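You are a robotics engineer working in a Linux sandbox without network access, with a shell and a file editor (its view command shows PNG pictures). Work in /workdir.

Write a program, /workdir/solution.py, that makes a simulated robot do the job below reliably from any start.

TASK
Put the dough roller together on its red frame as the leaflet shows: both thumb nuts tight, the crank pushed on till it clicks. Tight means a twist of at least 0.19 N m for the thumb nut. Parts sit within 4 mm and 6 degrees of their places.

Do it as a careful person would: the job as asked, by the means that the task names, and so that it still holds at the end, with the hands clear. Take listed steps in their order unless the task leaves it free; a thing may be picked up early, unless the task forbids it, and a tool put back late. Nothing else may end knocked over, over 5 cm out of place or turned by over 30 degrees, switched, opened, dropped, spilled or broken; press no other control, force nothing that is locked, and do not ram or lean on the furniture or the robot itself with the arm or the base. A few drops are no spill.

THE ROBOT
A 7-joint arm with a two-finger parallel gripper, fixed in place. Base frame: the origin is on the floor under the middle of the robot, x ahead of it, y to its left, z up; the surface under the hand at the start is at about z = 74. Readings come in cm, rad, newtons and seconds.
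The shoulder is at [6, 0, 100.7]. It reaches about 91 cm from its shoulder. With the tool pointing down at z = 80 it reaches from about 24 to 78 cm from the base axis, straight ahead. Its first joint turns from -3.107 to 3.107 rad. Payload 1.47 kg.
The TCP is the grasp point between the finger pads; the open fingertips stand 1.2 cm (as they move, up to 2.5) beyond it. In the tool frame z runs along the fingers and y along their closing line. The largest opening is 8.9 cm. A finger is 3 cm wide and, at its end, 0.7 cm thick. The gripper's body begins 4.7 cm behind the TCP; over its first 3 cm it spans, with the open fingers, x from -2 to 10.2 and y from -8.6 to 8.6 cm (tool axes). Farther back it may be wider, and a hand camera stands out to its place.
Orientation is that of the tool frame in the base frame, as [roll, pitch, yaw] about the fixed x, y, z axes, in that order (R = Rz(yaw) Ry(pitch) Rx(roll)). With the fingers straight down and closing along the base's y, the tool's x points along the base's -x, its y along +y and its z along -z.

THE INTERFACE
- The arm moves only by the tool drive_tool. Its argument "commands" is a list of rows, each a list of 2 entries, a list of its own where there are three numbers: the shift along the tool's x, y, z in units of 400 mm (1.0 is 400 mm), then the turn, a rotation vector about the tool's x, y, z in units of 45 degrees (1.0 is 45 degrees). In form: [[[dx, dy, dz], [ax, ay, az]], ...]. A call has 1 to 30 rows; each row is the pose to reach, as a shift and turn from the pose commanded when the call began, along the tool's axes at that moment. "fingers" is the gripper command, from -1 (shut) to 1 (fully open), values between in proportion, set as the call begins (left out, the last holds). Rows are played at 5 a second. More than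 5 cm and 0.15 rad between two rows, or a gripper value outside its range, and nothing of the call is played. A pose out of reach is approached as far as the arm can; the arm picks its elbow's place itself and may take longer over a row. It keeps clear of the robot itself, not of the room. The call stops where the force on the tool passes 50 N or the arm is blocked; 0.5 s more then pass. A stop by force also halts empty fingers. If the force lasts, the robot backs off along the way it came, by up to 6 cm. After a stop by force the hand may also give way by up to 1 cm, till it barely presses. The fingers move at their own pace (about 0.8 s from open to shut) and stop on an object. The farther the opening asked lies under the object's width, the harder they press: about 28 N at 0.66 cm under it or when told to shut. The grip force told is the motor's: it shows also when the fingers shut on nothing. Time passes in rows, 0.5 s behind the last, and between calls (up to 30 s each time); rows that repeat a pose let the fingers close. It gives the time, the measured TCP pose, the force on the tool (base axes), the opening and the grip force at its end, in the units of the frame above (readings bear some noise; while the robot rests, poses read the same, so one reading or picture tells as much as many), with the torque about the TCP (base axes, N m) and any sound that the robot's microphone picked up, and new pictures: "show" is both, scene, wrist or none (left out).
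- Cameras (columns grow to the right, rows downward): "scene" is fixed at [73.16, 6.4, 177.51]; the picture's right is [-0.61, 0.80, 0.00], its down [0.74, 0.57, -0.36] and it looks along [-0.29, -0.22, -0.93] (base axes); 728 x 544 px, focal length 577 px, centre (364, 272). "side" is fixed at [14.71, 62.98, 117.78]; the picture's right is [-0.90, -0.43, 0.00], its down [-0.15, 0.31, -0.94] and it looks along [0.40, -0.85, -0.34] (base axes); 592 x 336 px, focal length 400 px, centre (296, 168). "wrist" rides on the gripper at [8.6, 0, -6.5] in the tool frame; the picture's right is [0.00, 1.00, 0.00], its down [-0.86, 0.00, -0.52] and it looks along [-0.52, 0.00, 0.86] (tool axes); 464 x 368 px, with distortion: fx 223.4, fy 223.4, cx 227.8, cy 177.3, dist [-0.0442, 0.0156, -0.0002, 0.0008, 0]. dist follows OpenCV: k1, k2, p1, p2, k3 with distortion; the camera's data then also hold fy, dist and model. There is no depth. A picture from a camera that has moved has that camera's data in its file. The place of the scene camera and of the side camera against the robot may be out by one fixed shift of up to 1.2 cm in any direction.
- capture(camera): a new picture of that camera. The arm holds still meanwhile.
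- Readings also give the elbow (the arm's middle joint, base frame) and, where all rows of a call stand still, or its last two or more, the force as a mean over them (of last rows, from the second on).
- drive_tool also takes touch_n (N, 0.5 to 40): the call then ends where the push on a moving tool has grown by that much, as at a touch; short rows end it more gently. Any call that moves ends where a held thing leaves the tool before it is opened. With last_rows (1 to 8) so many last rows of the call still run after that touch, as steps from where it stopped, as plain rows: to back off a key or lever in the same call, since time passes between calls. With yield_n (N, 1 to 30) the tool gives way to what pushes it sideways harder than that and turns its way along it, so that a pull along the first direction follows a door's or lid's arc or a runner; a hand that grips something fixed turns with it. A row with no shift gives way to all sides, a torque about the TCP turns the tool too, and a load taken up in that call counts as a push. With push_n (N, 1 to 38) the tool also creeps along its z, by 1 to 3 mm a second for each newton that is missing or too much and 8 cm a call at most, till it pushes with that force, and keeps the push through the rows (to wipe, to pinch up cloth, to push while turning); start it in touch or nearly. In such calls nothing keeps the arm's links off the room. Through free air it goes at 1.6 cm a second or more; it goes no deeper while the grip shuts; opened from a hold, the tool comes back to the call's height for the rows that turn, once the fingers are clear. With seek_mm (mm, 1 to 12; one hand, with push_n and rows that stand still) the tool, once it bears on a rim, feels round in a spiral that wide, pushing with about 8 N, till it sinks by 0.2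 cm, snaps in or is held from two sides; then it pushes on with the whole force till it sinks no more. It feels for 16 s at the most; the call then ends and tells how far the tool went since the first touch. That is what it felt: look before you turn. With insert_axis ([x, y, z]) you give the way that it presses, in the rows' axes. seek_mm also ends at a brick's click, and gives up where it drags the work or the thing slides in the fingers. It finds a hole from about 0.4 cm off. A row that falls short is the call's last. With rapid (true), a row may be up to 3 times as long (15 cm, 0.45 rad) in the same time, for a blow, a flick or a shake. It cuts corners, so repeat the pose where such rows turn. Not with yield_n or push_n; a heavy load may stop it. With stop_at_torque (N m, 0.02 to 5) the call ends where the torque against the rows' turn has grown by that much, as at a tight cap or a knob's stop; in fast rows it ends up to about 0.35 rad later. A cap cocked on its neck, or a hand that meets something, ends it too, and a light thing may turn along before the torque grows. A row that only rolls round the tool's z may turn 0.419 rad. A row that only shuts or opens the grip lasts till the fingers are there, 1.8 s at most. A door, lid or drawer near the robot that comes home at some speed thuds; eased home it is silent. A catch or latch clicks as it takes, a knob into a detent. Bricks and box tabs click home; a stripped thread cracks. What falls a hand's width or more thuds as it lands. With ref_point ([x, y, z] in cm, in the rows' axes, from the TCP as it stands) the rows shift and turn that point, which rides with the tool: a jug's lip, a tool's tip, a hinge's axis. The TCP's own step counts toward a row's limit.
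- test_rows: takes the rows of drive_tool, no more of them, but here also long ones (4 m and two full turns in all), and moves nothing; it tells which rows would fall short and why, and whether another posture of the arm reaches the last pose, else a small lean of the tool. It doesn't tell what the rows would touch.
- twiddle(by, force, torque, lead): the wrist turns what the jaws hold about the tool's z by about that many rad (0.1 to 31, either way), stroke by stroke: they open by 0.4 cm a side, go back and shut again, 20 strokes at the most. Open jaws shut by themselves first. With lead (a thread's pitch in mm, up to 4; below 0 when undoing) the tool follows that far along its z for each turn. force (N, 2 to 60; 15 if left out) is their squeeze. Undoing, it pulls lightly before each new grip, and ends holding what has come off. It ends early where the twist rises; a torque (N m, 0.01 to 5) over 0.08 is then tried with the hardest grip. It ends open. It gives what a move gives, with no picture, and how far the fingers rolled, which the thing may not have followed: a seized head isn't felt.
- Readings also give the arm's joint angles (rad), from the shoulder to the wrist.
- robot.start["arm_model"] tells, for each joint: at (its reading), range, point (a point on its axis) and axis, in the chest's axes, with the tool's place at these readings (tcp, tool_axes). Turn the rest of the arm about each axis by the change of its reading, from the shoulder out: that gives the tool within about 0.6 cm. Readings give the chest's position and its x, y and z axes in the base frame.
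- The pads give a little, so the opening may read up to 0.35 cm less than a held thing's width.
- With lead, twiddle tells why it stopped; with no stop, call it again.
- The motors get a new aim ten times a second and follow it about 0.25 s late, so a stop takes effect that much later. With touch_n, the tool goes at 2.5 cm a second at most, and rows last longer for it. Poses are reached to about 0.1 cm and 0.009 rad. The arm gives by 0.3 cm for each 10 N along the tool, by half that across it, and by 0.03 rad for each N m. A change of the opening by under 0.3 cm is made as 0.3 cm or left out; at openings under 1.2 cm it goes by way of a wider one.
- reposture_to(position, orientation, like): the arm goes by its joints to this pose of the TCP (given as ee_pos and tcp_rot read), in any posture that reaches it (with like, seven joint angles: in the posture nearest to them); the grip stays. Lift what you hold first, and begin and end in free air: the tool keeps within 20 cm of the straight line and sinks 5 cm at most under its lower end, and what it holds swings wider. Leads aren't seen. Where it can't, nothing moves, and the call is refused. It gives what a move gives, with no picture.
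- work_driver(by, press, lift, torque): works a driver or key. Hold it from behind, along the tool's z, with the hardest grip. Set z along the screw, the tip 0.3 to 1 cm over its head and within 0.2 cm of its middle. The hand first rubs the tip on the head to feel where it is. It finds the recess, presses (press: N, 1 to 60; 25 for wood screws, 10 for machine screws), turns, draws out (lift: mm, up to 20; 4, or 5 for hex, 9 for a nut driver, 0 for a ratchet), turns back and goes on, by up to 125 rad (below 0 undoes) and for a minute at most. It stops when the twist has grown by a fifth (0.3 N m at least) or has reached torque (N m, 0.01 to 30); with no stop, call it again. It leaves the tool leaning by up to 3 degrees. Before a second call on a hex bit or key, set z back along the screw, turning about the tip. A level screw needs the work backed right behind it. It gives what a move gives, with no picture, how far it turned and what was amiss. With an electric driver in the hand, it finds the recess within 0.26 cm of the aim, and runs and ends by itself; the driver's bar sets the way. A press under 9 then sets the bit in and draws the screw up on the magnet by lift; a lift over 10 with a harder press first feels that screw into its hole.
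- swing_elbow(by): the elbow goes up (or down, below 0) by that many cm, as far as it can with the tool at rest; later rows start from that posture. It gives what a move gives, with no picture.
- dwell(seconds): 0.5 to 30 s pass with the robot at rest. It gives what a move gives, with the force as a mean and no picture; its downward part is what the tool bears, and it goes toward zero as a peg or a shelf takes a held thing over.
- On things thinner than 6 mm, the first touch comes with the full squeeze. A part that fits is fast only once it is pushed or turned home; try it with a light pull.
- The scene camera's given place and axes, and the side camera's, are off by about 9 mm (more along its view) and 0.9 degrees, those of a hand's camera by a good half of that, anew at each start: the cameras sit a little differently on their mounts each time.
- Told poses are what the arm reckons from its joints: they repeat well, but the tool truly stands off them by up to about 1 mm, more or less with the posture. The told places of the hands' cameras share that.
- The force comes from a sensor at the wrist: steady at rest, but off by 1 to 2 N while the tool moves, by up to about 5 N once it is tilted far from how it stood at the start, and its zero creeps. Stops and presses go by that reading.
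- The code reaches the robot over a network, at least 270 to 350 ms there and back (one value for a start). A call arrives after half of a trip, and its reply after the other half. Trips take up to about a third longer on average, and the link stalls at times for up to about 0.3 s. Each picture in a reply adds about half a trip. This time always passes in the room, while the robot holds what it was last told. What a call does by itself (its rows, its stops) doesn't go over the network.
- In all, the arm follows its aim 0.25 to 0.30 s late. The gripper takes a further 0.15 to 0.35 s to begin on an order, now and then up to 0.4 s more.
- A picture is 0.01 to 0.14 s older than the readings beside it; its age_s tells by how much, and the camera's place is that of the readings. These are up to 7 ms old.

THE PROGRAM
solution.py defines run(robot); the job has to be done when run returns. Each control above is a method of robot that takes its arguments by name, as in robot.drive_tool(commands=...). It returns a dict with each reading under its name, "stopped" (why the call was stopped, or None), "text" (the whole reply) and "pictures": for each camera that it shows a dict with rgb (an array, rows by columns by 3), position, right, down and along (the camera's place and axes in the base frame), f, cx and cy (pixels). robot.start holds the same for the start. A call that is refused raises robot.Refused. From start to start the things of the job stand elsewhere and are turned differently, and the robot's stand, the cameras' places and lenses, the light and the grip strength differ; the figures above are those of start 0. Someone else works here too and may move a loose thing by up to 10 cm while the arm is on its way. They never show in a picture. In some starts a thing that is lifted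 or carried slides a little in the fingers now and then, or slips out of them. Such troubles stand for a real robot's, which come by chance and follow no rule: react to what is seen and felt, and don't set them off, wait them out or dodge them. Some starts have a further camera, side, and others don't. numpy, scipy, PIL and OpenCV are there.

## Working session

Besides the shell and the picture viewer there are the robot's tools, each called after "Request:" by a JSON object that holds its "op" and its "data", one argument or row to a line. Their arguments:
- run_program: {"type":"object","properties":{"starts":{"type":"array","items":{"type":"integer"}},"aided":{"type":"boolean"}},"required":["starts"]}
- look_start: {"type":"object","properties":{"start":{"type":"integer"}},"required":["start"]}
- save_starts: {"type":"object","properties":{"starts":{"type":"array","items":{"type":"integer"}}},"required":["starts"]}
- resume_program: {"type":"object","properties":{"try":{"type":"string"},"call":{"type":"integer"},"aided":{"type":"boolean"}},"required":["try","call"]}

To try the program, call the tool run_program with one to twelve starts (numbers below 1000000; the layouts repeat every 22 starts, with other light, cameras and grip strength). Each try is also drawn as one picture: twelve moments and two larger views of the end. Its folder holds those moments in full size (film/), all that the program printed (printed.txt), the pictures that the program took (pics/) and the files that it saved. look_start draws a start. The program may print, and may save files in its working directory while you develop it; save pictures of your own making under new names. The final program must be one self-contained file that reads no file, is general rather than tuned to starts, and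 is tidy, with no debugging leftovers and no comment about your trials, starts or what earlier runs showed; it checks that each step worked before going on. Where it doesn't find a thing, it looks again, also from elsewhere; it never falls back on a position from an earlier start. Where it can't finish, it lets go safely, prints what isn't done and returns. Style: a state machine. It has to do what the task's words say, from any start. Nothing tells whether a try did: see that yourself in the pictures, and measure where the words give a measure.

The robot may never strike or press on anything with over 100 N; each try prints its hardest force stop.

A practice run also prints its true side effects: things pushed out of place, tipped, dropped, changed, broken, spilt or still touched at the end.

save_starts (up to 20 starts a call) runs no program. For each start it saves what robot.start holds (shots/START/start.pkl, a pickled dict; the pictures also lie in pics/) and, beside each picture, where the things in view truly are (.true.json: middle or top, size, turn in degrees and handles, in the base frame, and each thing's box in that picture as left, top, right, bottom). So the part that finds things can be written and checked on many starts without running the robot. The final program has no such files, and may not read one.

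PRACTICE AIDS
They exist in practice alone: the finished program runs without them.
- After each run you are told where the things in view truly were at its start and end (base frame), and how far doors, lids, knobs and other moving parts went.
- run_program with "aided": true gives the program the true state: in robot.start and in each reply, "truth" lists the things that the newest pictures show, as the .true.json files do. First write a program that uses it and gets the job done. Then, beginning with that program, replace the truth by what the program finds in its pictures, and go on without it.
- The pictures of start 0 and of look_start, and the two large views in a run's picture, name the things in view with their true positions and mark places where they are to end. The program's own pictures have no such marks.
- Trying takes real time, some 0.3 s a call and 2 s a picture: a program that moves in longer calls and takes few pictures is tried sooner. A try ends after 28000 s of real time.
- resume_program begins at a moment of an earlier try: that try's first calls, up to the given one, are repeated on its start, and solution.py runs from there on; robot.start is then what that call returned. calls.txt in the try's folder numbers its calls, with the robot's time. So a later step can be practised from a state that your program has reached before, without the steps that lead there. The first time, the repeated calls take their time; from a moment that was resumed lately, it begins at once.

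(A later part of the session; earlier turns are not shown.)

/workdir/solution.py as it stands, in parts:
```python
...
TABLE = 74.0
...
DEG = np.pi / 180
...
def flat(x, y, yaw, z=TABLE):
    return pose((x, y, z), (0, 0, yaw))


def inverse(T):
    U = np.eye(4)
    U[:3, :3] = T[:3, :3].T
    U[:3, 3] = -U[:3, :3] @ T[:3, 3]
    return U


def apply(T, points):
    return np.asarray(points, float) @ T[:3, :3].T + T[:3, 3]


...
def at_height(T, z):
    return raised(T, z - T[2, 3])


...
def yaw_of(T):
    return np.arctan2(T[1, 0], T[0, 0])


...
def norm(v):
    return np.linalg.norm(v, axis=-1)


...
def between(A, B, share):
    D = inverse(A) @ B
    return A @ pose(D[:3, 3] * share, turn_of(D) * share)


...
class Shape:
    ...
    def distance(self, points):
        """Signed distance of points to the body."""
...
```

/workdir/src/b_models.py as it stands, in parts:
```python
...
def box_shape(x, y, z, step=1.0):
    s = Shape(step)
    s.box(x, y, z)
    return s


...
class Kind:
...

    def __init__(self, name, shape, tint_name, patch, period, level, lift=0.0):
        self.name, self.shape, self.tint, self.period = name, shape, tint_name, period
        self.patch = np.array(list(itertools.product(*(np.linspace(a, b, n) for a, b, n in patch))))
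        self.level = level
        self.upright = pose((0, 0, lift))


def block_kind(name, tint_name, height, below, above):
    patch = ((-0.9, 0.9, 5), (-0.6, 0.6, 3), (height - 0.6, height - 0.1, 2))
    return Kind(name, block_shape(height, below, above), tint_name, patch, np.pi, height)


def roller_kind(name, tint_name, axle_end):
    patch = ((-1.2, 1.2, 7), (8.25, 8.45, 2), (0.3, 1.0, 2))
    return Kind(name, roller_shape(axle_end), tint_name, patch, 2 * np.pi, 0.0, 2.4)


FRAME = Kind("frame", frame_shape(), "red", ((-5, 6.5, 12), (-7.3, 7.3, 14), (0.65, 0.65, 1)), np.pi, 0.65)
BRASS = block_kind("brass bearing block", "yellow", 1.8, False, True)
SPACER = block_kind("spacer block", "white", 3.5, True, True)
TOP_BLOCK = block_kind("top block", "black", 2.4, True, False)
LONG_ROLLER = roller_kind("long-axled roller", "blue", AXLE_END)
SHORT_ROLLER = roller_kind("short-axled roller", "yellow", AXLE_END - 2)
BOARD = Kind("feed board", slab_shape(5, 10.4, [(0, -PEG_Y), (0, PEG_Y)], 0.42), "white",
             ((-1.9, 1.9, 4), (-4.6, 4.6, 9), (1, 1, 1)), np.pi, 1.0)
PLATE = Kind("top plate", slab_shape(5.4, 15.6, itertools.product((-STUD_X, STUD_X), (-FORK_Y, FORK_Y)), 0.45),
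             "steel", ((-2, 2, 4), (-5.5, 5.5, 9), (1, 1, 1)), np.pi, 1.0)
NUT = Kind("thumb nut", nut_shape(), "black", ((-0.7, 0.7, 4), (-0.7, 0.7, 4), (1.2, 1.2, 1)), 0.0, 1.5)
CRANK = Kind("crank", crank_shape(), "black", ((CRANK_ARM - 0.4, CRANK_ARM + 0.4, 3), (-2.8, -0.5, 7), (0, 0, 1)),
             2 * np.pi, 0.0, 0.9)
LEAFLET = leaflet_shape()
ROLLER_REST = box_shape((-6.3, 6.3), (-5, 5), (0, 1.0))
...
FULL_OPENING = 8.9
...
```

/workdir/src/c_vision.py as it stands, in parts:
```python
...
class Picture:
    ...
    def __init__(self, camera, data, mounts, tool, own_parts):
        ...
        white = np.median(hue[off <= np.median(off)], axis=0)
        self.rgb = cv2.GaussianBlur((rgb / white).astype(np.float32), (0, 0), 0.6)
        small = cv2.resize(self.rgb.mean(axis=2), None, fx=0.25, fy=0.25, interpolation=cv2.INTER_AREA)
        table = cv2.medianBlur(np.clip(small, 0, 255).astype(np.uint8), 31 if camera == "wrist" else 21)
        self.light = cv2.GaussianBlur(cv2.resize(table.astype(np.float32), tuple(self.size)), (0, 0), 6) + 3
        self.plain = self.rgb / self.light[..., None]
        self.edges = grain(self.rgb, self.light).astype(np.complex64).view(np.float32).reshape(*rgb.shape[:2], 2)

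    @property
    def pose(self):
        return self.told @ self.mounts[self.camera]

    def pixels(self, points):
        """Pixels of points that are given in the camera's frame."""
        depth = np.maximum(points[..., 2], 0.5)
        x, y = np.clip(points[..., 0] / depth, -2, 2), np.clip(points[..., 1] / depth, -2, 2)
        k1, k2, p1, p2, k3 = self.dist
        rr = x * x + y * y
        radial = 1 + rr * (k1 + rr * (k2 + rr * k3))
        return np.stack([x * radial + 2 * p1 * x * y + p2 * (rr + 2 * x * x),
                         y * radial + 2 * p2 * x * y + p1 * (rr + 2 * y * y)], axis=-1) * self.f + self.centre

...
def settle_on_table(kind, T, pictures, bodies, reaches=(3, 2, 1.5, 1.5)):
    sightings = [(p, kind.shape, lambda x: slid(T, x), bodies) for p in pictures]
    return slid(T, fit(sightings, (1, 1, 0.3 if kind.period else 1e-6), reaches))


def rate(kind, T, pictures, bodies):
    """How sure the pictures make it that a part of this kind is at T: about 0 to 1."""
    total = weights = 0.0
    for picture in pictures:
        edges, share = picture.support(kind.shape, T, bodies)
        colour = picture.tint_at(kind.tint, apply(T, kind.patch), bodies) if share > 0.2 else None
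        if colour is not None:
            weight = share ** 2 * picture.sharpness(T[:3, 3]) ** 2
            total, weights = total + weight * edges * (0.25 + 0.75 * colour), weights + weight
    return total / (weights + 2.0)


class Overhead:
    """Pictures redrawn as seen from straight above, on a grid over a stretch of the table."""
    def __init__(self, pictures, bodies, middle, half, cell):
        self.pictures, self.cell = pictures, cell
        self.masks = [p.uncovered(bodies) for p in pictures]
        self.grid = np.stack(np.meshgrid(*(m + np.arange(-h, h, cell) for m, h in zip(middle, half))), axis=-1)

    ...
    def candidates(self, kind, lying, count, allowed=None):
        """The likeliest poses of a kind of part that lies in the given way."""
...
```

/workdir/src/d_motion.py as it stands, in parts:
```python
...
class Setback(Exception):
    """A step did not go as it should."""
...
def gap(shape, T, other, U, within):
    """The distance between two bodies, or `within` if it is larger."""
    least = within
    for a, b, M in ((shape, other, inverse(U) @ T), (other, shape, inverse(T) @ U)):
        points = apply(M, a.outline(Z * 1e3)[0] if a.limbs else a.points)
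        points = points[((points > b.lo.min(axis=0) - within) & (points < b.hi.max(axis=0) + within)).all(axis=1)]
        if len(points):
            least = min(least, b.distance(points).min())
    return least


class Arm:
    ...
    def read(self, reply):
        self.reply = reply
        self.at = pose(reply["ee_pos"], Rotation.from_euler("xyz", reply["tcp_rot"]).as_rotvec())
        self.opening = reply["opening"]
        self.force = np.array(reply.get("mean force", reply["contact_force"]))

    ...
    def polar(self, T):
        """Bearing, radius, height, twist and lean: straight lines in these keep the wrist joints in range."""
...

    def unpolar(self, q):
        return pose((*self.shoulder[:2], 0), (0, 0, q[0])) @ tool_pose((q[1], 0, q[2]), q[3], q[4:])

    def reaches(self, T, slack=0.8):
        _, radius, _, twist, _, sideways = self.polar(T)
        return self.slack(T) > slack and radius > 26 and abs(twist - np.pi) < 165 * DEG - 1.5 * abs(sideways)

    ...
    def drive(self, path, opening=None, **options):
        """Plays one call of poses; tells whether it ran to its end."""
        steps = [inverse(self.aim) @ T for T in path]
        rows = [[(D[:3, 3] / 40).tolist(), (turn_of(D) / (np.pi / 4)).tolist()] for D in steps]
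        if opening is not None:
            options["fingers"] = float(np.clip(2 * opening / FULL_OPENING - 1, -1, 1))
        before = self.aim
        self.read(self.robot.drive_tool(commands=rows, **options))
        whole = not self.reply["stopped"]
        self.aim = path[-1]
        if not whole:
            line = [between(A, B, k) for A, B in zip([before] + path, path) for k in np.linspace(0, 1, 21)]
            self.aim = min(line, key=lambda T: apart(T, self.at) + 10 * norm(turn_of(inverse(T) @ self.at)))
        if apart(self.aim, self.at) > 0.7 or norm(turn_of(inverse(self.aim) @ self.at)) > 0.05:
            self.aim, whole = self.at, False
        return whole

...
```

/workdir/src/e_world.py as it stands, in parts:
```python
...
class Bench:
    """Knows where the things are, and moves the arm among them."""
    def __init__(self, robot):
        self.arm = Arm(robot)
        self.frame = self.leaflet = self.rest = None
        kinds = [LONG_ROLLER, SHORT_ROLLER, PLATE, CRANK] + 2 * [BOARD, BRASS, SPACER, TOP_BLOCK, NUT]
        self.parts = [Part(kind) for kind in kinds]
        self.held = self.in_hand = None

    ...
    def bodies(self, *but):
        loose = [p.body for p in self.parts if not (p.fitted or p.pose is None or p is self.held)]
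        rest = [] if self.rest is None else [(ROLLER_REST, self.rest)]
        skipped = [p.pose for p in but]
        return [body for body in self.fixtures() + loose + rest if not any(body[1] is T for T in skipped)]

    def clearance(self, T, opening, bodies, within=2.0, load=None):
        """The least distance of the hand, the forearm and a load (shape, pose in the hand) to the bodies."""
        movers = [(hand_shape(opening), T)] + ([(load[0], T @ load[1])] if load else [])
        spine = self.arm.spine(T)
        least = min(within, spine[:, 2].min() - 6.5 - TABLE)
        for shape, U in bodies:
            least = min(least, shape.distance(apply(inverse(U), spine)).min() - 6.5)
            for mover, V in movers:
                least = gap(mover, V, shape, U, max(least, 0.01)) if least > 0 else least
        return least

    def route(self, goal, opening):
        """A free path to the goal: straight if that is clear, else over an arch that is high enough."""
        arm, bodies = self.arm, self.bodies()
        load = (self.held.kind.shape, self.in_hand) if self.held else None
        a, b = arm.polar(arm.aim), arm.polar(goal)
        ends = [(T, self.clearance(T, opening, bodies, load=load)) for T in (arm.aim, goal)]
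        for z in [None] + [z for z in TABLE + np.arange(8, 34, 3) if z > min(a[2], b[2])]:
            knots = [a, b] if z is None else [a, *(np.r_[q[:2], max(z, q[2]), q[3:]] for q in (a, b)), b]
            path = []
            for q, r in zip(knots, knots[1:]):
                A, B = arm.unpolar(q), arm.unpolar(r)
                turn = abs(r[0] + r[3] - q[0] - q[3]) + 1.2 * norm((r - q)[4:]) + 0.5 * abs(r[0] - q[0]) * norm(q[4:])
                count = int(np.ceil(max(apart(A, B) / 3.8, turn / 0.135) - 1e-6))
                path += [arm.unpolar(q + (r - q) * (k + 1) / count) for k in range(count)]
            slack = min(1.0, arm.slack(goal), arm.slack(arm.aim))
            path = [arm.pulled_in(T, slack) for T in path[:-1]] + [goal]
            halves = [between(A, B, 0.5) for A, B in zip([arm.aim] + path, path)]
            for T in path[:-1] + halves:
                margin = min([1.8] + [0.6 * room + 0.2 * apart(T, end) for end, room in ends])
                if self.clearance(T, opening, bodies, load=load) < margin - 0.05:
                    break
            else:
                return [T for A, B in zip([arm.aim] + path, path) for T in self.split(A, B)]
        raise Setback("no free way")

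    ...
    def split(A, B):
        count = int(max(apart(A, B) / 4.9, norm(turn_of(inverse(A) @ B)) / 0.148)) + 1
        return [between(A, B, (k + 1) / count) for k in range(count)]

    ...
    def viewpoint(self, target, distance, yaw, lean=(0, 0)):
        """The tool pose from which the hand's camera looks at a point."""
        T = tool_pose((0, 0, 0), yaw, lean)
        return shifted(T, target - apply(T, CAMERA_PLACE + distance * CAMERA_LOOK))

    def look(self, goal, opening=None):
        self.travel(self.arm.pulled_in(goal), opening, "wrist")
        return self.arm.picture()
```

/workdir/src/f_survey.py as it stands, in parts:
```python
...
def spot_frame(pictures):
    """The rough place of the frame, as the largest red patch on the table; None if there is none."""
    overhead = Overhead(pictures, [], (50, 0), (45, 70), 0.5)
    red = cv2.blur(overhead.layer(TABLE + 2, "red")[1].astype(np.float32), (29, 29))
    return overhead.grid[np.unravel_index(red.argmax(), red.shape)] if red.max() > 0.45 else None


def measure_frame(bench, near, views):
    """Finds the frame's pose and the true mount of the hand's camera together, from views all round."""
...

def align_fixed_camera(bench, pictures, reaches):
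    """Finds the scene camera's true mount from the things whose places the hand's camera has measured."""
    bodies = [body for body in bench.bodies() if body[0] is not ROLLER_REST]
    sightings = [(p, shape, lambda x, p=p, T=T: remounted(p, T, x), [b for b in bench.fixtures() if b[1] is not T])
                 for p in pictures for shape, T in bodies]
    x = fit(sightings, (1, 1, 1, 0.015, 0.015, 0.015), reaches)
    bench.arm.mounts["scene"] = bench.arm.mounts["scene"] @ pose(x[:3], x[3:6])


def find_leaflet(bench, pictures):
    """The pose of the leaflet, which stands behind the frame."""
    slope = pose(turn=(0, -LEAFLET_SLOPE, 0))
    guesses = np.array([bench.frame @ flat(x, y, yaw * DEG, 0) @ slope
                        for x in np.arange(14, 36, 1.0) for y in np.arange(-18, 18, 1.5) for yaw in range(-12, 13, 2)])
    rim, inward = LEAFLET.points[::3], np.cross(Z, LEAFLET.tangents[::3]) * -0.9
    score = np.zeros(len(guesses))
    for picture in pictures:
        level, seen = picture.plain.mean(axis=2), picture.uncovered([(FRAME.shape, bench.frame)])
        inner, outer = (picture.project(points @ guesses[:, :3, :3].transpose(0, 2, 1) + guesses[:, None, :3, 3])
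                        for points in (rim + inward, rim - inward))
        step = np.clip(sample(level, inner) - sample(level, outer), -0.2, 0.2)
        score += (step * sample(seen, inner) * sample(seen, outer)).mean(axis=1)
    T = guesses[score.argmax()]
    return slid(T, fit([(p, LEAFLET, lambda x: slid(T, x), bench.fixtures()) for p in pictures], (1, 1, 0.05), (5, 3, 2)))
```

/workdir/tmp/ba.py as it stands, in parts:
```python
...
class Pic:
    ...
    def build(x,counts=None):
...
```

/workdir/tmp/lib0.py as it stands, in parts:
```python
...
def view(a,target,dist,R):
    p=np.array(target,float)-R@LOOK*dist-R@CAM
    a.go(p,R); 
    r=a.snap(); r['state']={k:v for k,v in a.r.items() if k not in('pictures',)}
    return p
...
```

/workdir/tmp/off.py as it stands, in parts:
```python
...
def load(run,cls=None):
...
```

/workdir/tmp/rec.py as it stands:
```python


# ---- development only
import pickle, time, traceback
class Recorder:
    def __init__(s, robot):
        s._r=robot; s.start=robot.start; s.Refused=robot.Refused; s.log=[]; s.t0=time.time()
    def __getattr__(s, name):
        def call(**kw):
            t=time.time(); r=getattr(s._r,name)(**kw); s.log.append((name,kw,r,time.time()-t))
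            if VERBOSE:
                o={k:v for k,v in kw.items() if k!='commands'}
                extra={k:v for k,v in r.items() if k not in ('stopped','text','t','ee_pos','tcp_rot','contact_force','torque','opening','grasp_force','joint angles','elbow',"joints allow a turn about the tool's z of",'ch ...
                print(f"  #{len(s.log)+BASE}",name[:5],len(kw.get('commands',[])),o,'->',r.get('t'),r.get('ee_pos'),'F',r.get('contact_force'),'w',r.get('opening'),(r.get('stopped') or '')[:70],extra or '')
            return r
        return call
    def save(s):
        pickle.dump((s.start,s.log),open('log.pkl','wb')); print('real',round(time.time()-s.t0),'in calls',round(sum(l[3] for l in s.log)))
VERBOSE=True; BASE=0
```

View /workdir/tmp/a.png

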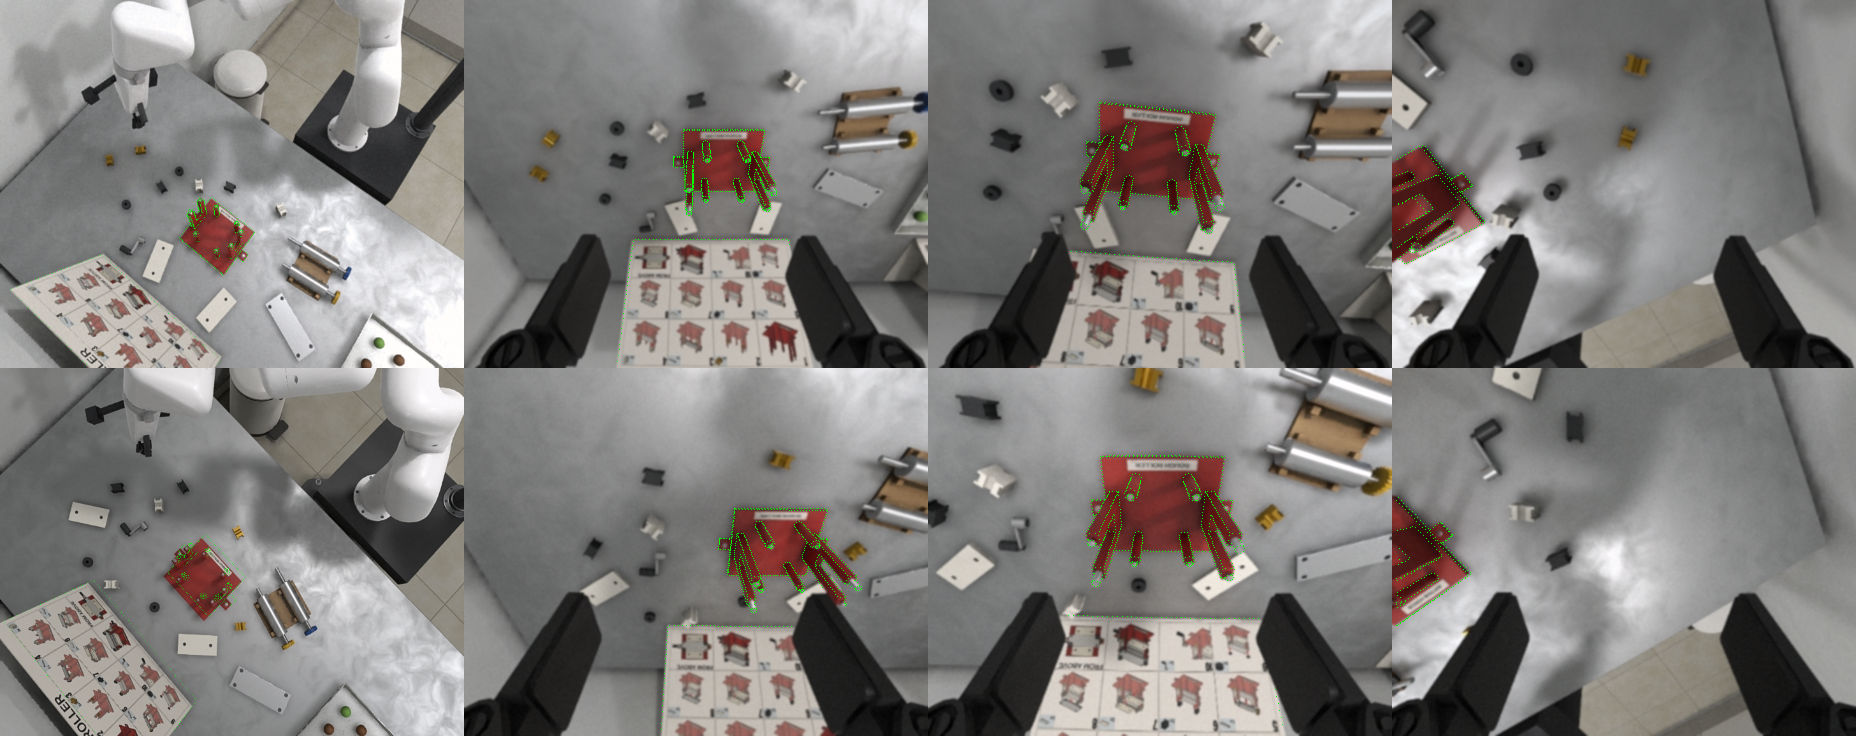

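```bash
cd /workdir; python3 - <<'E'
import re
def sub(f,a,b,n=1):
    s=open(f).read(); assert a in s,(f,a); open(f,'w').write(s.replace(a,b,n))
# --- models
sub('src/b_models.py','''    def __init__(self, name, shape, tint_name, patch, period, level, lift=0.0):
        self.name, self.shape, self.tint, self.period = name, shape, tint_name, period
''','''    def __init__(self, name, shape, tint_name, patch, period, level, clarity, lift=0.0):
        self.name, self.shape, self.tint, self.period, self.clarity = name, shape, tint_name, period, clarity
''')
sub('src/b_models.py','def block_kind(name, tint_name, height, below, above):','def block_kind(name, tint_name, height, below, above, clarity):')
sub('src/b_models.py','patch, np.pi, height)','patch, np.pi, height, clarity)')
sub('src/b_models.py','2 * np.pi, 0.0, 2.4)','2 * np.pi, 0.0, 0.38, 2.4)')
sub('src/b_models.py','np.pi, 0.65)','np.pi, 0.65, 0.5)')
sub('src/b_models.py','1.8, False, True)','1.8, False, True, 0.32)')
sub('src/b_models.py','3.5, True, True)','3.5, True, True, 0.28)')
sub('src/b_models.py','2.4, True, False)','2.4, True, False, 0.38)')
sub('src/b_models.py','(-4.6, 4.6, 9), (1, 1, 1)), np.pi, 1.0)','(-4.6, 4.6, 9), (1, 1, 1)), np.pi, 1.0, 0.7)')
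sub('src/b_models.py','(-5.5, 5.5, 9), (1, 1, 1)), np.pi, 1.0)','(-5.5, 5.5, 9), (1, 1, 1)), np.pi, 1.0, 0.65)')
sub('src/b_models.py','0.0, 1.5)\n','0.0, 1.5, 0.62)\n')
sub('src/b_models.py','2 * np.pi, 0.0, 0.9)','2 * np.pi, 0.0, 0.4, 0.9)')
sub('src/b_models.py','''LABEL = ''','''FENCES = [box_shape((-40, 60), (-70, -56.5), (0, 80), 1e3), box_shape((-20, 25), (41, 90), (0, 4), 1e3),
          box_shape((18, 60), (48, 90), (0, 30), 1e3)]
LABEL = ''')
sub('src/c_vision.py','''    """How sure the pictures make it that a part of this kind is at T: about 0 to 1."""''','''    """How sure the pictures make it that a part of this kind is at T: 1 for a part in plain view."""''')
sub('src/c_vision.py','return total / (weights + 2.0)','return total / (weights + 2.0) / kind.clarity')
sub('src/d_motion.py','''    least = within
    for a, b, M''','''    least = within
    centre, radius = (other.lo.min(axis=0) + other.hi.max(axis=0)) / 2, norm(other.hi.max(axis=0) - other.lo.min(axis=0)) / 2
    if shape.distance(apply(inverse(T) @ U, [centre]))[0] > radius + within:
        return within
    for a, b, M''')
sub('src/d_motion.py','''    def unpolar(self, q):''','''    def posture(self):
        """The polar form of the present aim, with the twist that the last joint really has."""
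        q = self.polar(self.aim)
        q[3] += 2 * np.pi * round((np.pi - self.reply["joint angles"][6] - q[3]) / (2 * np.pi))
        return q

    def unpolar(self, q):''')
sub('src/d_motion.py','''        whole = not self.reply["stopped"]
''','''        whole = not self.reply["stopped"]
''')
sub('src/e_world.py','a, b = arm.polar(arm.aim), arm.polar(goal)','a, b = arm.posture(), arm.polar(goal)')
sub('src/e_world.py','''        for shape, U in bodies:
            least = min''','''        for shape, U in bodies + [(fence, self.frame) for fence in FENCES if self.leaflet is not None]:
            least = min''')
s=open('src/f_survey.py').read()
s=s[:s.index('def align_fixed_camera')]+s[s.index('def find_leaflet'):]
s+='''

def sighting(bench, part, T, pictures):
    """A guess at a loose part's pose, refined, and how sure it is."""
    bodies = bench.bodies(part)
    T = settle_on_table(part.kind, T, pictures, bodies)
    if any(gap(part.kind.shape, T, *body, 0.1) < -0.3 for body in bodies if body[0] is not ROLLER_REST):
        return T, 0.0
    return T, rate(part.kind, T, pictures, bodies)


def find_parts(bench, parts, pictures, middle, half):
    """Looks for these parts on a stretch of the table, the large ones first."""
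    for part in parts:
        part.pose = None
    for kind in dict.fromkeys(part.kind for part in parts):
        overhead = Overhead(pictures, bench.bodies(), middle, half, 0.2)
        wanted = [part for part in parts if part.kind is kind]
        guesses = overhead.candidates(kind, kind.upright, len(wanted) + 2)
        guesses = sorted((sighting(bench, wanted[0], T, pictures) for T in guesses), key=lambda g: -g[1])
        for T, sure in guesses:
            if wanted and sure > 0.55 and sighting(bench, wanted[0], T, pictures)[1] > 0.55:
                wanted.pop(0).pose = T
                print(f"found {kind.name[:9]} {T[:2, 3].round(1)} {yaw_of(T) / DEG:.0f} {sure:.2f}")  # DEV
    rollers = [part.pose for part in bench.parts if part.kind in (LONG_ROLLER, SHORT_ROLLER) and part.loose]
    if bench.rest is None and len(rollers) == 2:
        bench.rest = at_height(between(*rollers, 0.5), TABLE)


def overview(bench, target, distance):
    """A picture of a place on the table from well above it."""
    arm = bench.arm
    bearing = arm.polar(flat(*target[:2], 0))[0]
    for lean in np.arange(0, 41, 8) * DEG:
        T = bench.viewpoint(target, distance, bearing + np.pi, lean * np.array([np.cos(bearing), np.sin(bearing)]))
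        if arm.reaches(T):
            break
    return bench.look(T, FULL_OPENING)


def survey(bench):
    """Finds the frame, the leaflet and the loose parts."""
    arm = bench.arm
    near = spot_frame([arm.picture("scene"), arm.picture("wrist")])
    for bearing in (0, -0.7, 0.7):
        if near is None:
            picture = bench.look(arm.unpolar(np.array([bearing, 48, TABLE + 36, np.pi, 0, 0])), FULL_OPENING)
            near = spot_frame([picture, arm.picture("scene")])
    if near is None:
        raise Setback("the frame is not to be seen")
    bench.frame = flat(*near, 0)
    bearing = arm.polar(bench.frame)[0]
    twists = np.array([25, 115, 205, 295] if arm.posture()[3] < np.pi else [335, 245, 155, 65]) * DEG
    views = [bench.look(bench.viewpoint(np.r_[near, TABLE + 7], 29, bearing + twist), FULL_OPENING) for twist in twists]
    if not measure_frame(bench, near, views):
        raise Setback("the frame could not be measured")
    bench.leaflet = find_leaflet(bench, views)
    views += [overview(bench, apply(bench.frame, (x, y, 0)), 34) for x, y in ((4, -33), (0, 24))]
    find_parts(bench, bench.parts, views, apply(bench.frame, (0, -7, 0))[:2], (42, 48))
    return views
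'''
open('src/f_survey.py','w').write(s)
sub('src/e_world.py','''    @property
    def body(self):''','''    @property
    def loose(self):
        return self.pose is not None and not self.fitted

    @property
    def body(self):''')
sub('src/e_world.py','if not (p.fitted or p.pose is None or p is self.held)]','if p.loose and p is not self.held]')
sub('src/e_world.py','[LONG_ROLLER, SHORT_ROLLER, PLATE, CRANK] + 2 * [BOARD, BRASS, SPACER, TOP_BLOCK, NUT]','[LONG_ROLLER, SHORT_ROLLER, PLATE, BOARD, BOARD, CRANK] + 2 * [BRASS, SPACER, TOP_BLOCK, NUT]')
E
cat > tmp/build.sh <<'E'
#!/bin/bash
# usage: build.sh devrun.py
cd /workdir
(for f in src/*.py; do cat $f; echo; echo; done; cat tmp/rec.py $1) > solution.py
python3 -c "import ast;ast.parse(open('solution.py').read())"
E
chmod +x tmp/build.sh
cat > tmp/d1.py <<'E'
VERBOSE=False
def run(robot):
    robot=Recorder(robot)
    try:
        import io,contextlib
        b=Bench(robot)
        with contextlib.redirect_stdout(io.StringIO()) as f: survey(b)
        print(' '.join(l.split()[1][:3]+l.split()[-1] for l in f.getvalue().splitlines()),[p.kind.name for p in b.parts if p.pose is None],b.arm.reply['t'])
    finally:
        robot.save()
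E
tmp/build.sh tmp/d1.py
```

```text
(no output)
```

Request:
{"op": "run_program", "data": {
  "starts": [3,16,19,21]
}}

```text
start 3: the program ran to its end; ended at 25 s after 6 calls; force stops 0; side effects: none; picture: runs/010_start3/film.png
truly, at the start (base frame, cm): brass bearing block middle [38.5, -28.9, 74.9], turned 165.0 degrees; brass bearing block middle [52.7, -37.8, 74.9], turned 122.0 degrees; spacer block middle [29.4, -43.1, 75.7], turned -88.0 degrees; spacer block middle [47.1, -35.9, 75.7], turned 156.0 degrees; top block middle [42.0, -56.0, 75.2], turned 39.0 degrees; top block middle [27.1, -38.0, 75.2], turned 47.0 degrees; long-axled roller middle [43.6, -1.2, 76.4], turned -22.0 degrees; short-axled roller middle [50.5, -3.0, 76.4], turned -22.0 degrees; feed board middle [70.1, -18.4, 74.5], turned -162.0 degrees; feed board middle [70.7, -32.1, 74.5], turned -73.0 degrees; top plate middle [77.3, 2.2, 74.5], turned 13.0 degrees; crank middle [61.4, -37.9, 74.9], turned 15.0 degrees; thumb nut middle [52.9, -44.5, 74.7], turned 105.0 degrees; thumb nut middle [68.9, -57.3, 74.7], turned -38.0 degrees; roller rest middle [47.2, -2.1, 75.0], turned -112.0 degrees
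truly, at the end (base frame, cm): brass bearing block middle [38.5, -28.9, 74.9], turned 165.0 degrees; brass bearing block middle [52.7, -37.8, 74.9], turned 122.0 degrees; spacer block middle [29.4, -43.1, 75.7], turned -88.0 degrees; spacer block middle [47.1, -35.9, 75.7], turned 156.0 degrees; top block middle [42.0, -56.0, 75.2], turned 39.0 degrees; top block middle [27.1, -38.0, 75.2], turned 47.0 degrees; long-axled roller middle [43.6, -1.2, 76.4], turned -22.0 degrees; short-axled roller middle [50.5, -3.0, 76.4], turned -22.0 degrees; feed board middle [70.1, -18.4, 74.5], turned -162.0 degrees; feed board middle [70.7, -32.1, 74.5], turned -73.0 degrees; top plate middle [77.3, 2.2, 74.5], turned 13.0 degrees; crank middle [61.4, -37.9, 74.9], turned 15.0 degrees; thumb nut middle [52.9, -44.5, 74.7], turned 105.0 degrees; thumb nut middle [68.9, -57.3, 74.7], turned -38.0 degrees; roller rest middle [47.2, -2.1, 75.0], turned -112.0 degrees; chilled dough ball middle [63.7, 26.4, 75.6], turned -108.0 degrees
lon1.10 sho0.67 top0.85 fee1.06 fee0.99 cra1.10 bra1.10 bra1.10 spa1.05 spa0.89 top1.09 top0.76 thu1.04 thu0.76 [] 24.2
real 59 in calls 27

start 16: the program crashed; ended at 6 s after 2 calls; force stops 0; side effects: none; picture: runs/010_start16/film.png
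truly, at the start (base frame, cm): brass bearing block middle [34.9, 35.6, 74.9], turned 61.0 degrees; brass bearing block middle [67.0, 3.4, 74.9], turned 91.0 degrees; spacer block middle [67.1, 42.6, 75.7], turned 65.0 degrees; spacer block middle [48.9, 26.6, 75.7], turned -5.0 degrees; top block middle [60.1, 21.0, 75.2], turned 4.0 degrees; top block middle [63.6, 51.2, 75.2], turned 78.0 degrees; long-axled roller middle [25.4, 54.3, 76.4], turned 19.0 degrees; short-axled roller middle [31.7, 57.5, 76.4], turned 19.0 degrees; feed board middle [51.6, 54.5, 74.5], turned -158.0 degrees; feed board middle [76.7, 13.0, 74.5], turned -155.0 degrees; top plate middle [40.3, 63.3, 74.5], turned -49.0 degrees; crank middle [73.0, 37.1, 74.9], turned 32.0 degrees; thumb nut middle [62.8, 26.0, 74.7], turned -78.0 degrees; thumb nut middle [86.7, 26.8, 74.7], turned 58.0 degrees
truly, at the end (base frame, cm): brass bearing block middle [34.9, 35.6, 74.9], turned 61.0 degrees; brass bearing block middle [67.0, 3.4, 74.9], turned 91.0 degrees; spacer block middle [67.1, 42.6, 75.7], turned 65.0 degrees; spacer block middle [48.9, 26.6, 75.7], turned -5.0 degrees; top block middle [60.1, 21.0, 75.2], turned 4.0 degrees; top block middle [63.6, 51.2, 75.2], turned 78.0 degrees; long-axled roller middle [25.4, 54.3, 76.4], turned 19.0 degrees; short-axled roller middle [31.7, 57.5, 76.4], turned 19.0 degrees; feed board middle [51.6, 54.5, 74.5], turned -158.0 degrees; feed board middle [76.7, 13.0, 74.5], turned -155.0 degrees; top plate middle [40.3, 63.3, 74.5], turned -49.0 degrees; crank middle [73.0, 37.1, 74.9], turned 32.0 degrees; thumb nut middle [62.8, 26.0, 74.7], turned -78.0 degrees; thumb nut middle [86.7, 26.8, 74.7], turned 58.0 degrees; roller rest middle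 [28.6, 56.0, 75.0], turned -71.0 degrees; leaflet middle [76.9, 60.9, 87.3], turned -45.0 degrees
real 7 in calls 7
Traceback (most recent call last):
  File "solution.py", line 1020, in run
    with contextlib.redirect_stdout(io.StringIO()) as f: survey(b)
                                                         ~~~~~~^^^
  File "solution.py", line 986, in survey
    views = [bench.look(bench.viewpoint(np.r_[near, TABLE + 7], 29, bearing + twist), FULL_OPENING) for twist in twists]
             ~~~~~~~~~~^^^^^^^^^^^^^^^^^^^^^^^^^^^^^^^^^^^^^^^^^^^^^^^^^^^^^^^^^^^^^^^^^^^^^^^^^^^^
  File "solution.py", line 882, in look
    self.travel(self.arm.pulled_in(goal), opening, "wrist")
    ~~~~~~~~~~~^^^^^^^^^^^^^^^^^^^^^^^^^^^^^^^^^^^^^^^^^^^^
  File "solution.py", line 874, in travel
    raise Setback("stopped on the way: %s" % arm.reply["stopped"])
<run_path>.Setback: stopped on the way: None

start 19: the program ran to its end; ended at 26 s after 6 calls; force stops 0; side effects: none; picture: runs/010_start19/film.png
truly, at the start (base frame, cm): brass bearing block middle [48.9, -13.3, 74.9], turned 92.0 degrees; brass bearing block middle [70.8, -24.5, 74.9], turned -120.0 degrees; spacer block middle [51.7, -42.6, 75.7], turned 165.0 degrees; spacer block middle [51.2, -30.7, 75.7], turned -96.0 degrees; top block middle [74.9, -29.7, 75.2], turned -161.0 degrees; top block middle [72.3, -14.5, 75.2], turned 57.0 degrees; long-axled roller middle [54.5, 12.7, 76.4], turned -25.0 degrees; short-axled roller middle [61.3, 10.6, 76.4], turned -25.0 degrees; feed board middle [75.7, -6.1, 74.5], turned -15.0 degrees; feed board middle [77.8, -46.8, 74.5], turned 38.0 degrees; top plate middle [72.8, 12.8, 74.5], turned 90.0 degrees; crank middle [66.4, -35.5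, 74.9], turned -9.0 degrees; thumb nut middle [45.9, -26.7, 74.7], turned 78.0 degrees; thumb nut middle [56.0, -33.3, 74.7], turned 12.0 degrees
truly, at the end (base frame, cm): brass bearing block middle [48.9, -13.3, 74.9], turned 92.0 degrees; brass bearing block middle [70.8, -24.5, 74.9], turned -120.0 degrees; spacer block middle [51.7, -42.6, 75.7], turned 165.0 degrees; spacer block middle [51.2, -30.7, 75.7], turned -96.0 degrees; top block middle [74.9, -29.7, 75.2], turned -161.0 degrees; top block middle [72.3, -14.5, 75.2], turned 57.0 degrees; long-axled roller middle [54.5, 12.7, 76.4], turned -25.0 degrees; short-axled roller middle [61.3, 10.6, 76.4], turned -25.0 degrees; feed board middle [75.7, -6.1, 74.5], turned -15.0 degrees; feed board middle [77.8, -46.8, 74.5], turned 38.0 degrees; top plate middle [72.8, 12.8, 74.5], turned 90.0 degrees; crank middle [66.4, -35.5, 74.9], turned -9.0 degrees; thumb nut middle [45.9, -26.7, 74.7], turned 78.0 degrees; thumb nut middle [56.0, -33.3, 74.7], turned 12.0 degrees; roller rest middle [58.0, 11.6, 75.0], turned -115.0 degrees; chilled dough ball middle [68.7, 36.4, 75.6], turned -108.0 degrees
lon1.17 sho1.09 top1.07 fee1.02 fee0.99 cra1.06 bra1.04 bra1.03 spa1.08 spa0.97 top1.09 top1.06 thu1.04 thu1.00 [] 25.8
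real 57 in calls 28

start 21: the program ran to its end; ended at 24 s after 6 calls; force stops 0; side effects: none; picture: runs/010_start21/film.png
truly, at the start (base frame, cm): brass bearing block middle [74.7, -7.0, 74.9], turned -149.0 degrees; brass bearing block middle [62.5, -34.2, 74.9], turned 98.0 degrees; spacer block middle [55.9, -31.6, 75.7], turned 153.0 degrees; spacer block middle [60.4, -23.8, 75.7], turned -71.0 degrees; top block middle [82.5, -31.6, 75.2], turned 91.0 degrees; top block middle [50.1, -15.7, 75.2], turned 108.0 degrees; long-axled roller middle [60.3, 15.6, 76.4], turned 5.0 degrees; short-axled roller middle [67.2, 17.2, 76.4], turned 5.0 degrees; feed board middle [72.5, 3.0, 74.5], turned -4.0 degrees; feed board middle [82.4, -7.5, 74.5], turned -106.0 degrees; top plate middle [43.3, 8.6, 74.5], turned 92.0 degrees; crank middle [73.5, -26.5, 74.9], turned 11.0 degrees; thumb nut middle [48.2, -4.2, 74.7], turned -151.0 degrees; thumb nut middle [66.7, -23.5, 74.7], turned 23.0 degrees
truly, at the end (base frame, cm): brass bearing block middle [74.7, -7.0, 74.9], turned -149.0 degrees; brass bearing block middle [62.5, -34.2, 74.9], turned 98.0 degrees; spacer block middle [55.9, -31.6, 75.7], turned 153.0 degrees; spacer block middle [60.4, -23.8, 75.7], turned -71.0 degrees; top block middle [82.5, -31.6, 75.2], turned 91.0 degrees; top block middle [50.1, -15.7, 75.2], turned 108.0 degrees; long-axled roller middle [60.3, 15.6, 76.4], turned 5.0 degrees; short-axled roller middle [67.2, 17.2, 76.4], turned 5.0 degrees; feed board middle [72.5, 3.0, 74.5], turned -4.0 degrees; feed board middle [82.4, -7.5, 74.5], turned -106.0 degrees; top plate middle [43.3, 8.6, 74.5], turned 92.0 degrees; crank middle [73.5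, -26.5, 74.9], turned 11.0 degrees; thumb nut middle [48.2, -4.2, 74.7], turned -151.0 degrees; thumb nut middle [66.7, -23.5, 74.7], turned 23.0 degrees; roller rest middle [63.9, 16.4, 75.0], turned -85.0 degrees; chilled dough ball middle [67.9, 41.2, 75.6], turned -67.0 degrees
lon1.25 sho1.06 top0.78 fee1.12 fee0.99 cra1.14 bra0.94 bra0.90 spa1.05 spa0.89 top1.10 top1.10 thu1.11 thu1.06 [] 23.8
real 58 in calls 26
```

```bash
cd /workdir; cat > tmp/lg.py <<'E'
import pickle,sys
st,log=pickle.load(open(f'/workdir/runs/{sys.argv[1]}/log.pkl','rb'))
a,b=(int(sys.argv[2]),int(sys.argv[3])) if len(sys.argv)>2 else (1,len(log))
full=len(sys.argv)>4
if a<=1: print('start',st['ee_pos'],st['tcp_rot'],st['joint angles'])
for i,(n,kw,r,dt) in enumerate(log,1):
    if a<=i<=b:
        o={k:(round(v,2) if isinstance(v,float) else v) for k,v in kw.items() if k!='commands'}
        if full: print(i,n,len(kw.get('commands',[])),o,r['text'].replace('\n',' | '))
        else:
            extra={k:v for k,v in r.items() if k not in ('stopped','text','t','ee_pos','tcp_rot','contact_force','torque','opening','grasp_force','joint angles','elbow',"joints allow a turn about the tool's z of",'chest position','chest axes','pictures','truth','taken','mean force') and not k.startswith('stopped in')}
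            print(i,n[:5],len(kw.get('commands',[])),o,r.get('t'),r.get('ee_pos'),'F',r.get('contact_force'),'w',r.get('opening'),(r.get('stopped') or '')[:60],extra or '')
E
python3 tmp/lg.py 010_start16 1 9 full
```

```text
start [43.95, 0.6, 104.58] [3.142, 0.0, -3.142] [1.382, -0.794, -0.965, 2.108, -0.627, 1.559, -2.543]
1 drive_tool 11 {'show': 'wrist', 'fingers': 1.0} t: 3.2 | ee_pos: [45.8, 37.75, 99.32] | tcp_rot: [-3.141, 0.004, -2.867] | contact_force: [0.1, 0.0, -0.1] | torque: [0.0, 0.02, 0.01] | opening: 8.87 | grasp_force: 0.1 | joint angles: [2.922, -0.565, -1.873, 1.627, -0.552, 1.361, -2.292] | elbow: [23.71, 1.2, 124.59] | joints allow a turn about the tool's z of: [5.411, -1.047] | chest position: [0.02, -0.01, 100.71] | chest axes: [[1.0, 0.0001, 0.0], [-0.0001, 1.0, 0.0], [0.0, 0.0, 1.0]]
2 drive_tool 13 {'show': 'wrist', 'fingers': 1.0} t: 5.7 | ee_pos: [48.15, 41.43, 99.36] | tcp_rot: [3.138, -0.003, 2.644] | contact_force: [0.0, 0.0, 0.0] | torque: [0.0, 0.0, 0.01] | opening: 8.87 | grasp_force: 0.0 | joint angles: [3.061, -1.011, -1.573, 1.361, -1.018, 1.676, -1.335] | elbow: [31.2, 3.19, 116.29] | out of reach, approached as far as the arm can: row 7 (row 7: joint 1 at its end (1 is at the shoulder); short by 0.9 cm and 0.14 rad) | joints allow a turn about the tool's z of: [4.363, -1.745] | chest position: [0.02, -0.01, 100.71] | chest axes: [[1.0, 0.0, 0.0], [0.0, 1.0, 0.0], [0.0, 0.0, 1.0]]
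```

```bash
cd /workdir; python3 - <<'E'
import pickle,numpy as np
np.set_printoptions(precision=2,suppress=True,linewidth=150)
for r in ('010_start3','010_start19','009_start0'):
    st,log=pickle.load(open(f'runs/{r}/log.pkl','rb'))
    print(r,np.array(st['joint angles']))
    for n,kw,x,dt in log:
        if 'ee_pos' in x: print('  ',np.array(x['joint angles']),round(np.arctan2(x['ee_pos'][1],x['ee_pos'][0]-6),2),x['elbow'])
for s in range(22):
    st=pickle.load(open(f'shots/{s}/start.pkl','rb')); print(s,np.array(st['joint angles']),st['ee_pos'],st['chest position'])
E
```

```text
010_start3 [ 1.14 -0.89 -0.79  2.1  -0.59  1.73 -2.67]
   [ 1.39 -0.57 -1.48  1.9  -0.59  1.35 -2.21] -0.37 [8.39, -16.2, 125.61]
   [ 2.02 -0.53 -2.09  1.54 -0.47  1.35 -0.74] -0.32 [17.51, -13.29, 124.7]
   [ 2.13 -0.53 -2.4   1.4  -0.35  1.36  0.6 ] -0.47 [18.61, -13.4, 124.09]
   [ 2.05 -0.15 -2.55  1.81 -0.09  1.2   1.96] -0.54 [12.6, -6.31, 128.98]
   [ 2.04 -0.88 -2.54  0.95 -0.55  1.01  0.22] -0.81 [20.1, -21.39, 115.89]
   [ 2.46 -0.56 -2.22  1.51 -0.45  1.3   0.27] 0.01 [22.89, -8.21, 123.81]
010_start19 [-1.06 -0.38  0.    1.95  0.    1.57  2.08]
   [-0.68  0.16  0.38  1.78 -0.06  1.21  2.7 ] -0.32 [14.6, -4.41, 128.79]
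   [-0.75  0.52  0.54  1.33 -0.26  1.36  1.19] -0.37 [21.29, -10.59, 123.9]
   [-0.7   0.73  0.81  1.12 -0.5   1.48 -0.15] -0.23 [25.39, -11.31, 120.21]
   [-1.13  0.58  1.26  1.61 -0.56  1.37 -1.53] -0.17 [17.89, -13.51, 124.41]
   [-1.05  0.74  0.61  1.21 -0.5   0.91  0.24] -0.67 [19.9, -18.41, 119.48]
   [-0.25  0.79  0.8   1.09 -0.53  1.45  0.25] 0.19 [29.59, -2.2, 118.69]
009_start0 [-0.7  -0.22  0.19  1.87  0.04  1.48  2.62]
   [-0.61 -0.06  0.31  2.03  0.02  1.17  2.73] -0.29 [9.5, -0.49, 130.3]
   [-0.62  0.24  0.3   1.68 -0.07  1.24  1.16] -0.36 [16.4, -5.62, 128.01]
   [-0.65  0.4   0.56  1.51 -0.21  1.3  -0.17] -0.21 [20.01, -7.1, 125.99]
   [-0.84  0.1   0.75  1.87 -0.07  1.2  -1.74] -0.13 [13.21, -2.7, 129.5]
   [-1.1   0.31  0.34  1.65 -0.13  0.94 -0.27] -0.81 [13.79, -11.39, 127.1]
   [-0.44  0.16  0.77  1.85 -0.14  1.01  0.1 ] 0.28 [15.21, -0.31, 129.01]
0 [-0.7  -0.22  0.19  1.87  0.04  1.48  2.62] [42.51, -19.1, 110.54] [-0.0, 0.01, 100.7]
1 [-0.7   0.03 -0.06  1.78  0.    1.33  2.39] [41.64, -33.41, 104.57] [-0.02, 0.02, 100.71]
2 [-1.75 -0.76  1.    2.06  0.62  1.55  2.23] [42.81, -13.32, 104.96] [-0.01, -0.0, 100.71]
3 [ 1.14 -0.89 -0.79  2.1  -0.59  1.73 -2.67] [38.74, -5.81, 109.15] [-0.01, -0.01, 100.69]
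4 [-0.48 -0.2  -0.22  1.89 -0.04  1.45  2.45] [37.24, -27.93, 109.23] [0.0, -0.01, 100.68]
5 [-0.67 -0.28  0.11  1.91  0.03  1.51  2.58] [39.65, -20.03, 111.29] [0.01, 0.02, 100.7]
6 [ 1.22 -0.58 -0.56  2.01 -0.29  1.64 -2.43] [37.05, 12.69, 112.46] [0.0, 0.0, 100.68]
7 [-1.03  0.07  0.    1.72  0.    1.36  2.11] [31.57, -42.7, 105.36] [0.01, 0.01, 100.71]
8 [-1.15 -0.24 -0.02  1.78 -0.01  1.6   1.98] [21.56, -36.54, 114.47] [0.0, -0.02, 100.67]
9 [-0.64 -0.21 -0.06  1.92 -0.01  1.43  2.45] [37.64, -26.84, 108.68] [-0.0, -0.02, 100.7]
10 [-0.72  0.03  0.01  1.73  0.    1.38  2.42] [42.79, -32.0, 106.42] [-0.01, -0.01, 100.7]
11 [-1.19  0.04  0.45  1.69 -0.02  1.42  2.4 ] [41.84, -33.19, 107.52] [0.01, -0.0, 100.72]
12 [-0.98 -0.45  0.    2.05  0.    1.54  2.16] [25.03, -28.32, 111.46] [-0.0, -0.01, 100.71]
13 [-0.84 -0.13 -0.02  1.81 -0.    1.46  2.28] [34.38, -33.52, 109.8] [0.01, -0.01, 100.7]
14 [ 1.56 -0.38 -0.96  1.94 -0.31  1.44 -2.46] [44.77, 16.68, 107.12] [0.01, -0.0, 100.7]
15 [-0.36 -0.19 -0.4   1.73 -0.07  1.58  2.39] [34.79, -30.52, 113.82] [-0.01, -0.0, 100.71]
16 [ 1.38 -0.79 -0.96  2.11 -0.63  1.56 -2.54] [43.95, 0.6, 104.58] [0.02, -0.01, 100.71]
17 [-1.22 -0.27 -0.02  2.05 -0.01  1.36  1.9 ] [18.58, -37.87, 106.04] [0.01, 0.02, 100.72]
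18 [-1.02  0.04  0.24  1.76 -0.01  1.34  2.36] [40.71, -34.52, 104.94] [0.02, 0.0, 100.68]
19 [-1.06 -0.38  0.    1.95  0.    1.57  2.08] [23.47, -31.35, 113.03] [0.01, 0.0, 100.69]
20 [-0.68 -0.22  0.03  1.98  0.01  1.38  2.49] [39.0, -24.9, 106.95] [0.02, -0.01, 100.7]
21 [ 1.52 -0.86 -0.91  1.9  -0.66  1.8  -2.5 ] [43.68, -0.27, 111.43] [0.0, -0.0, 100.69]
```

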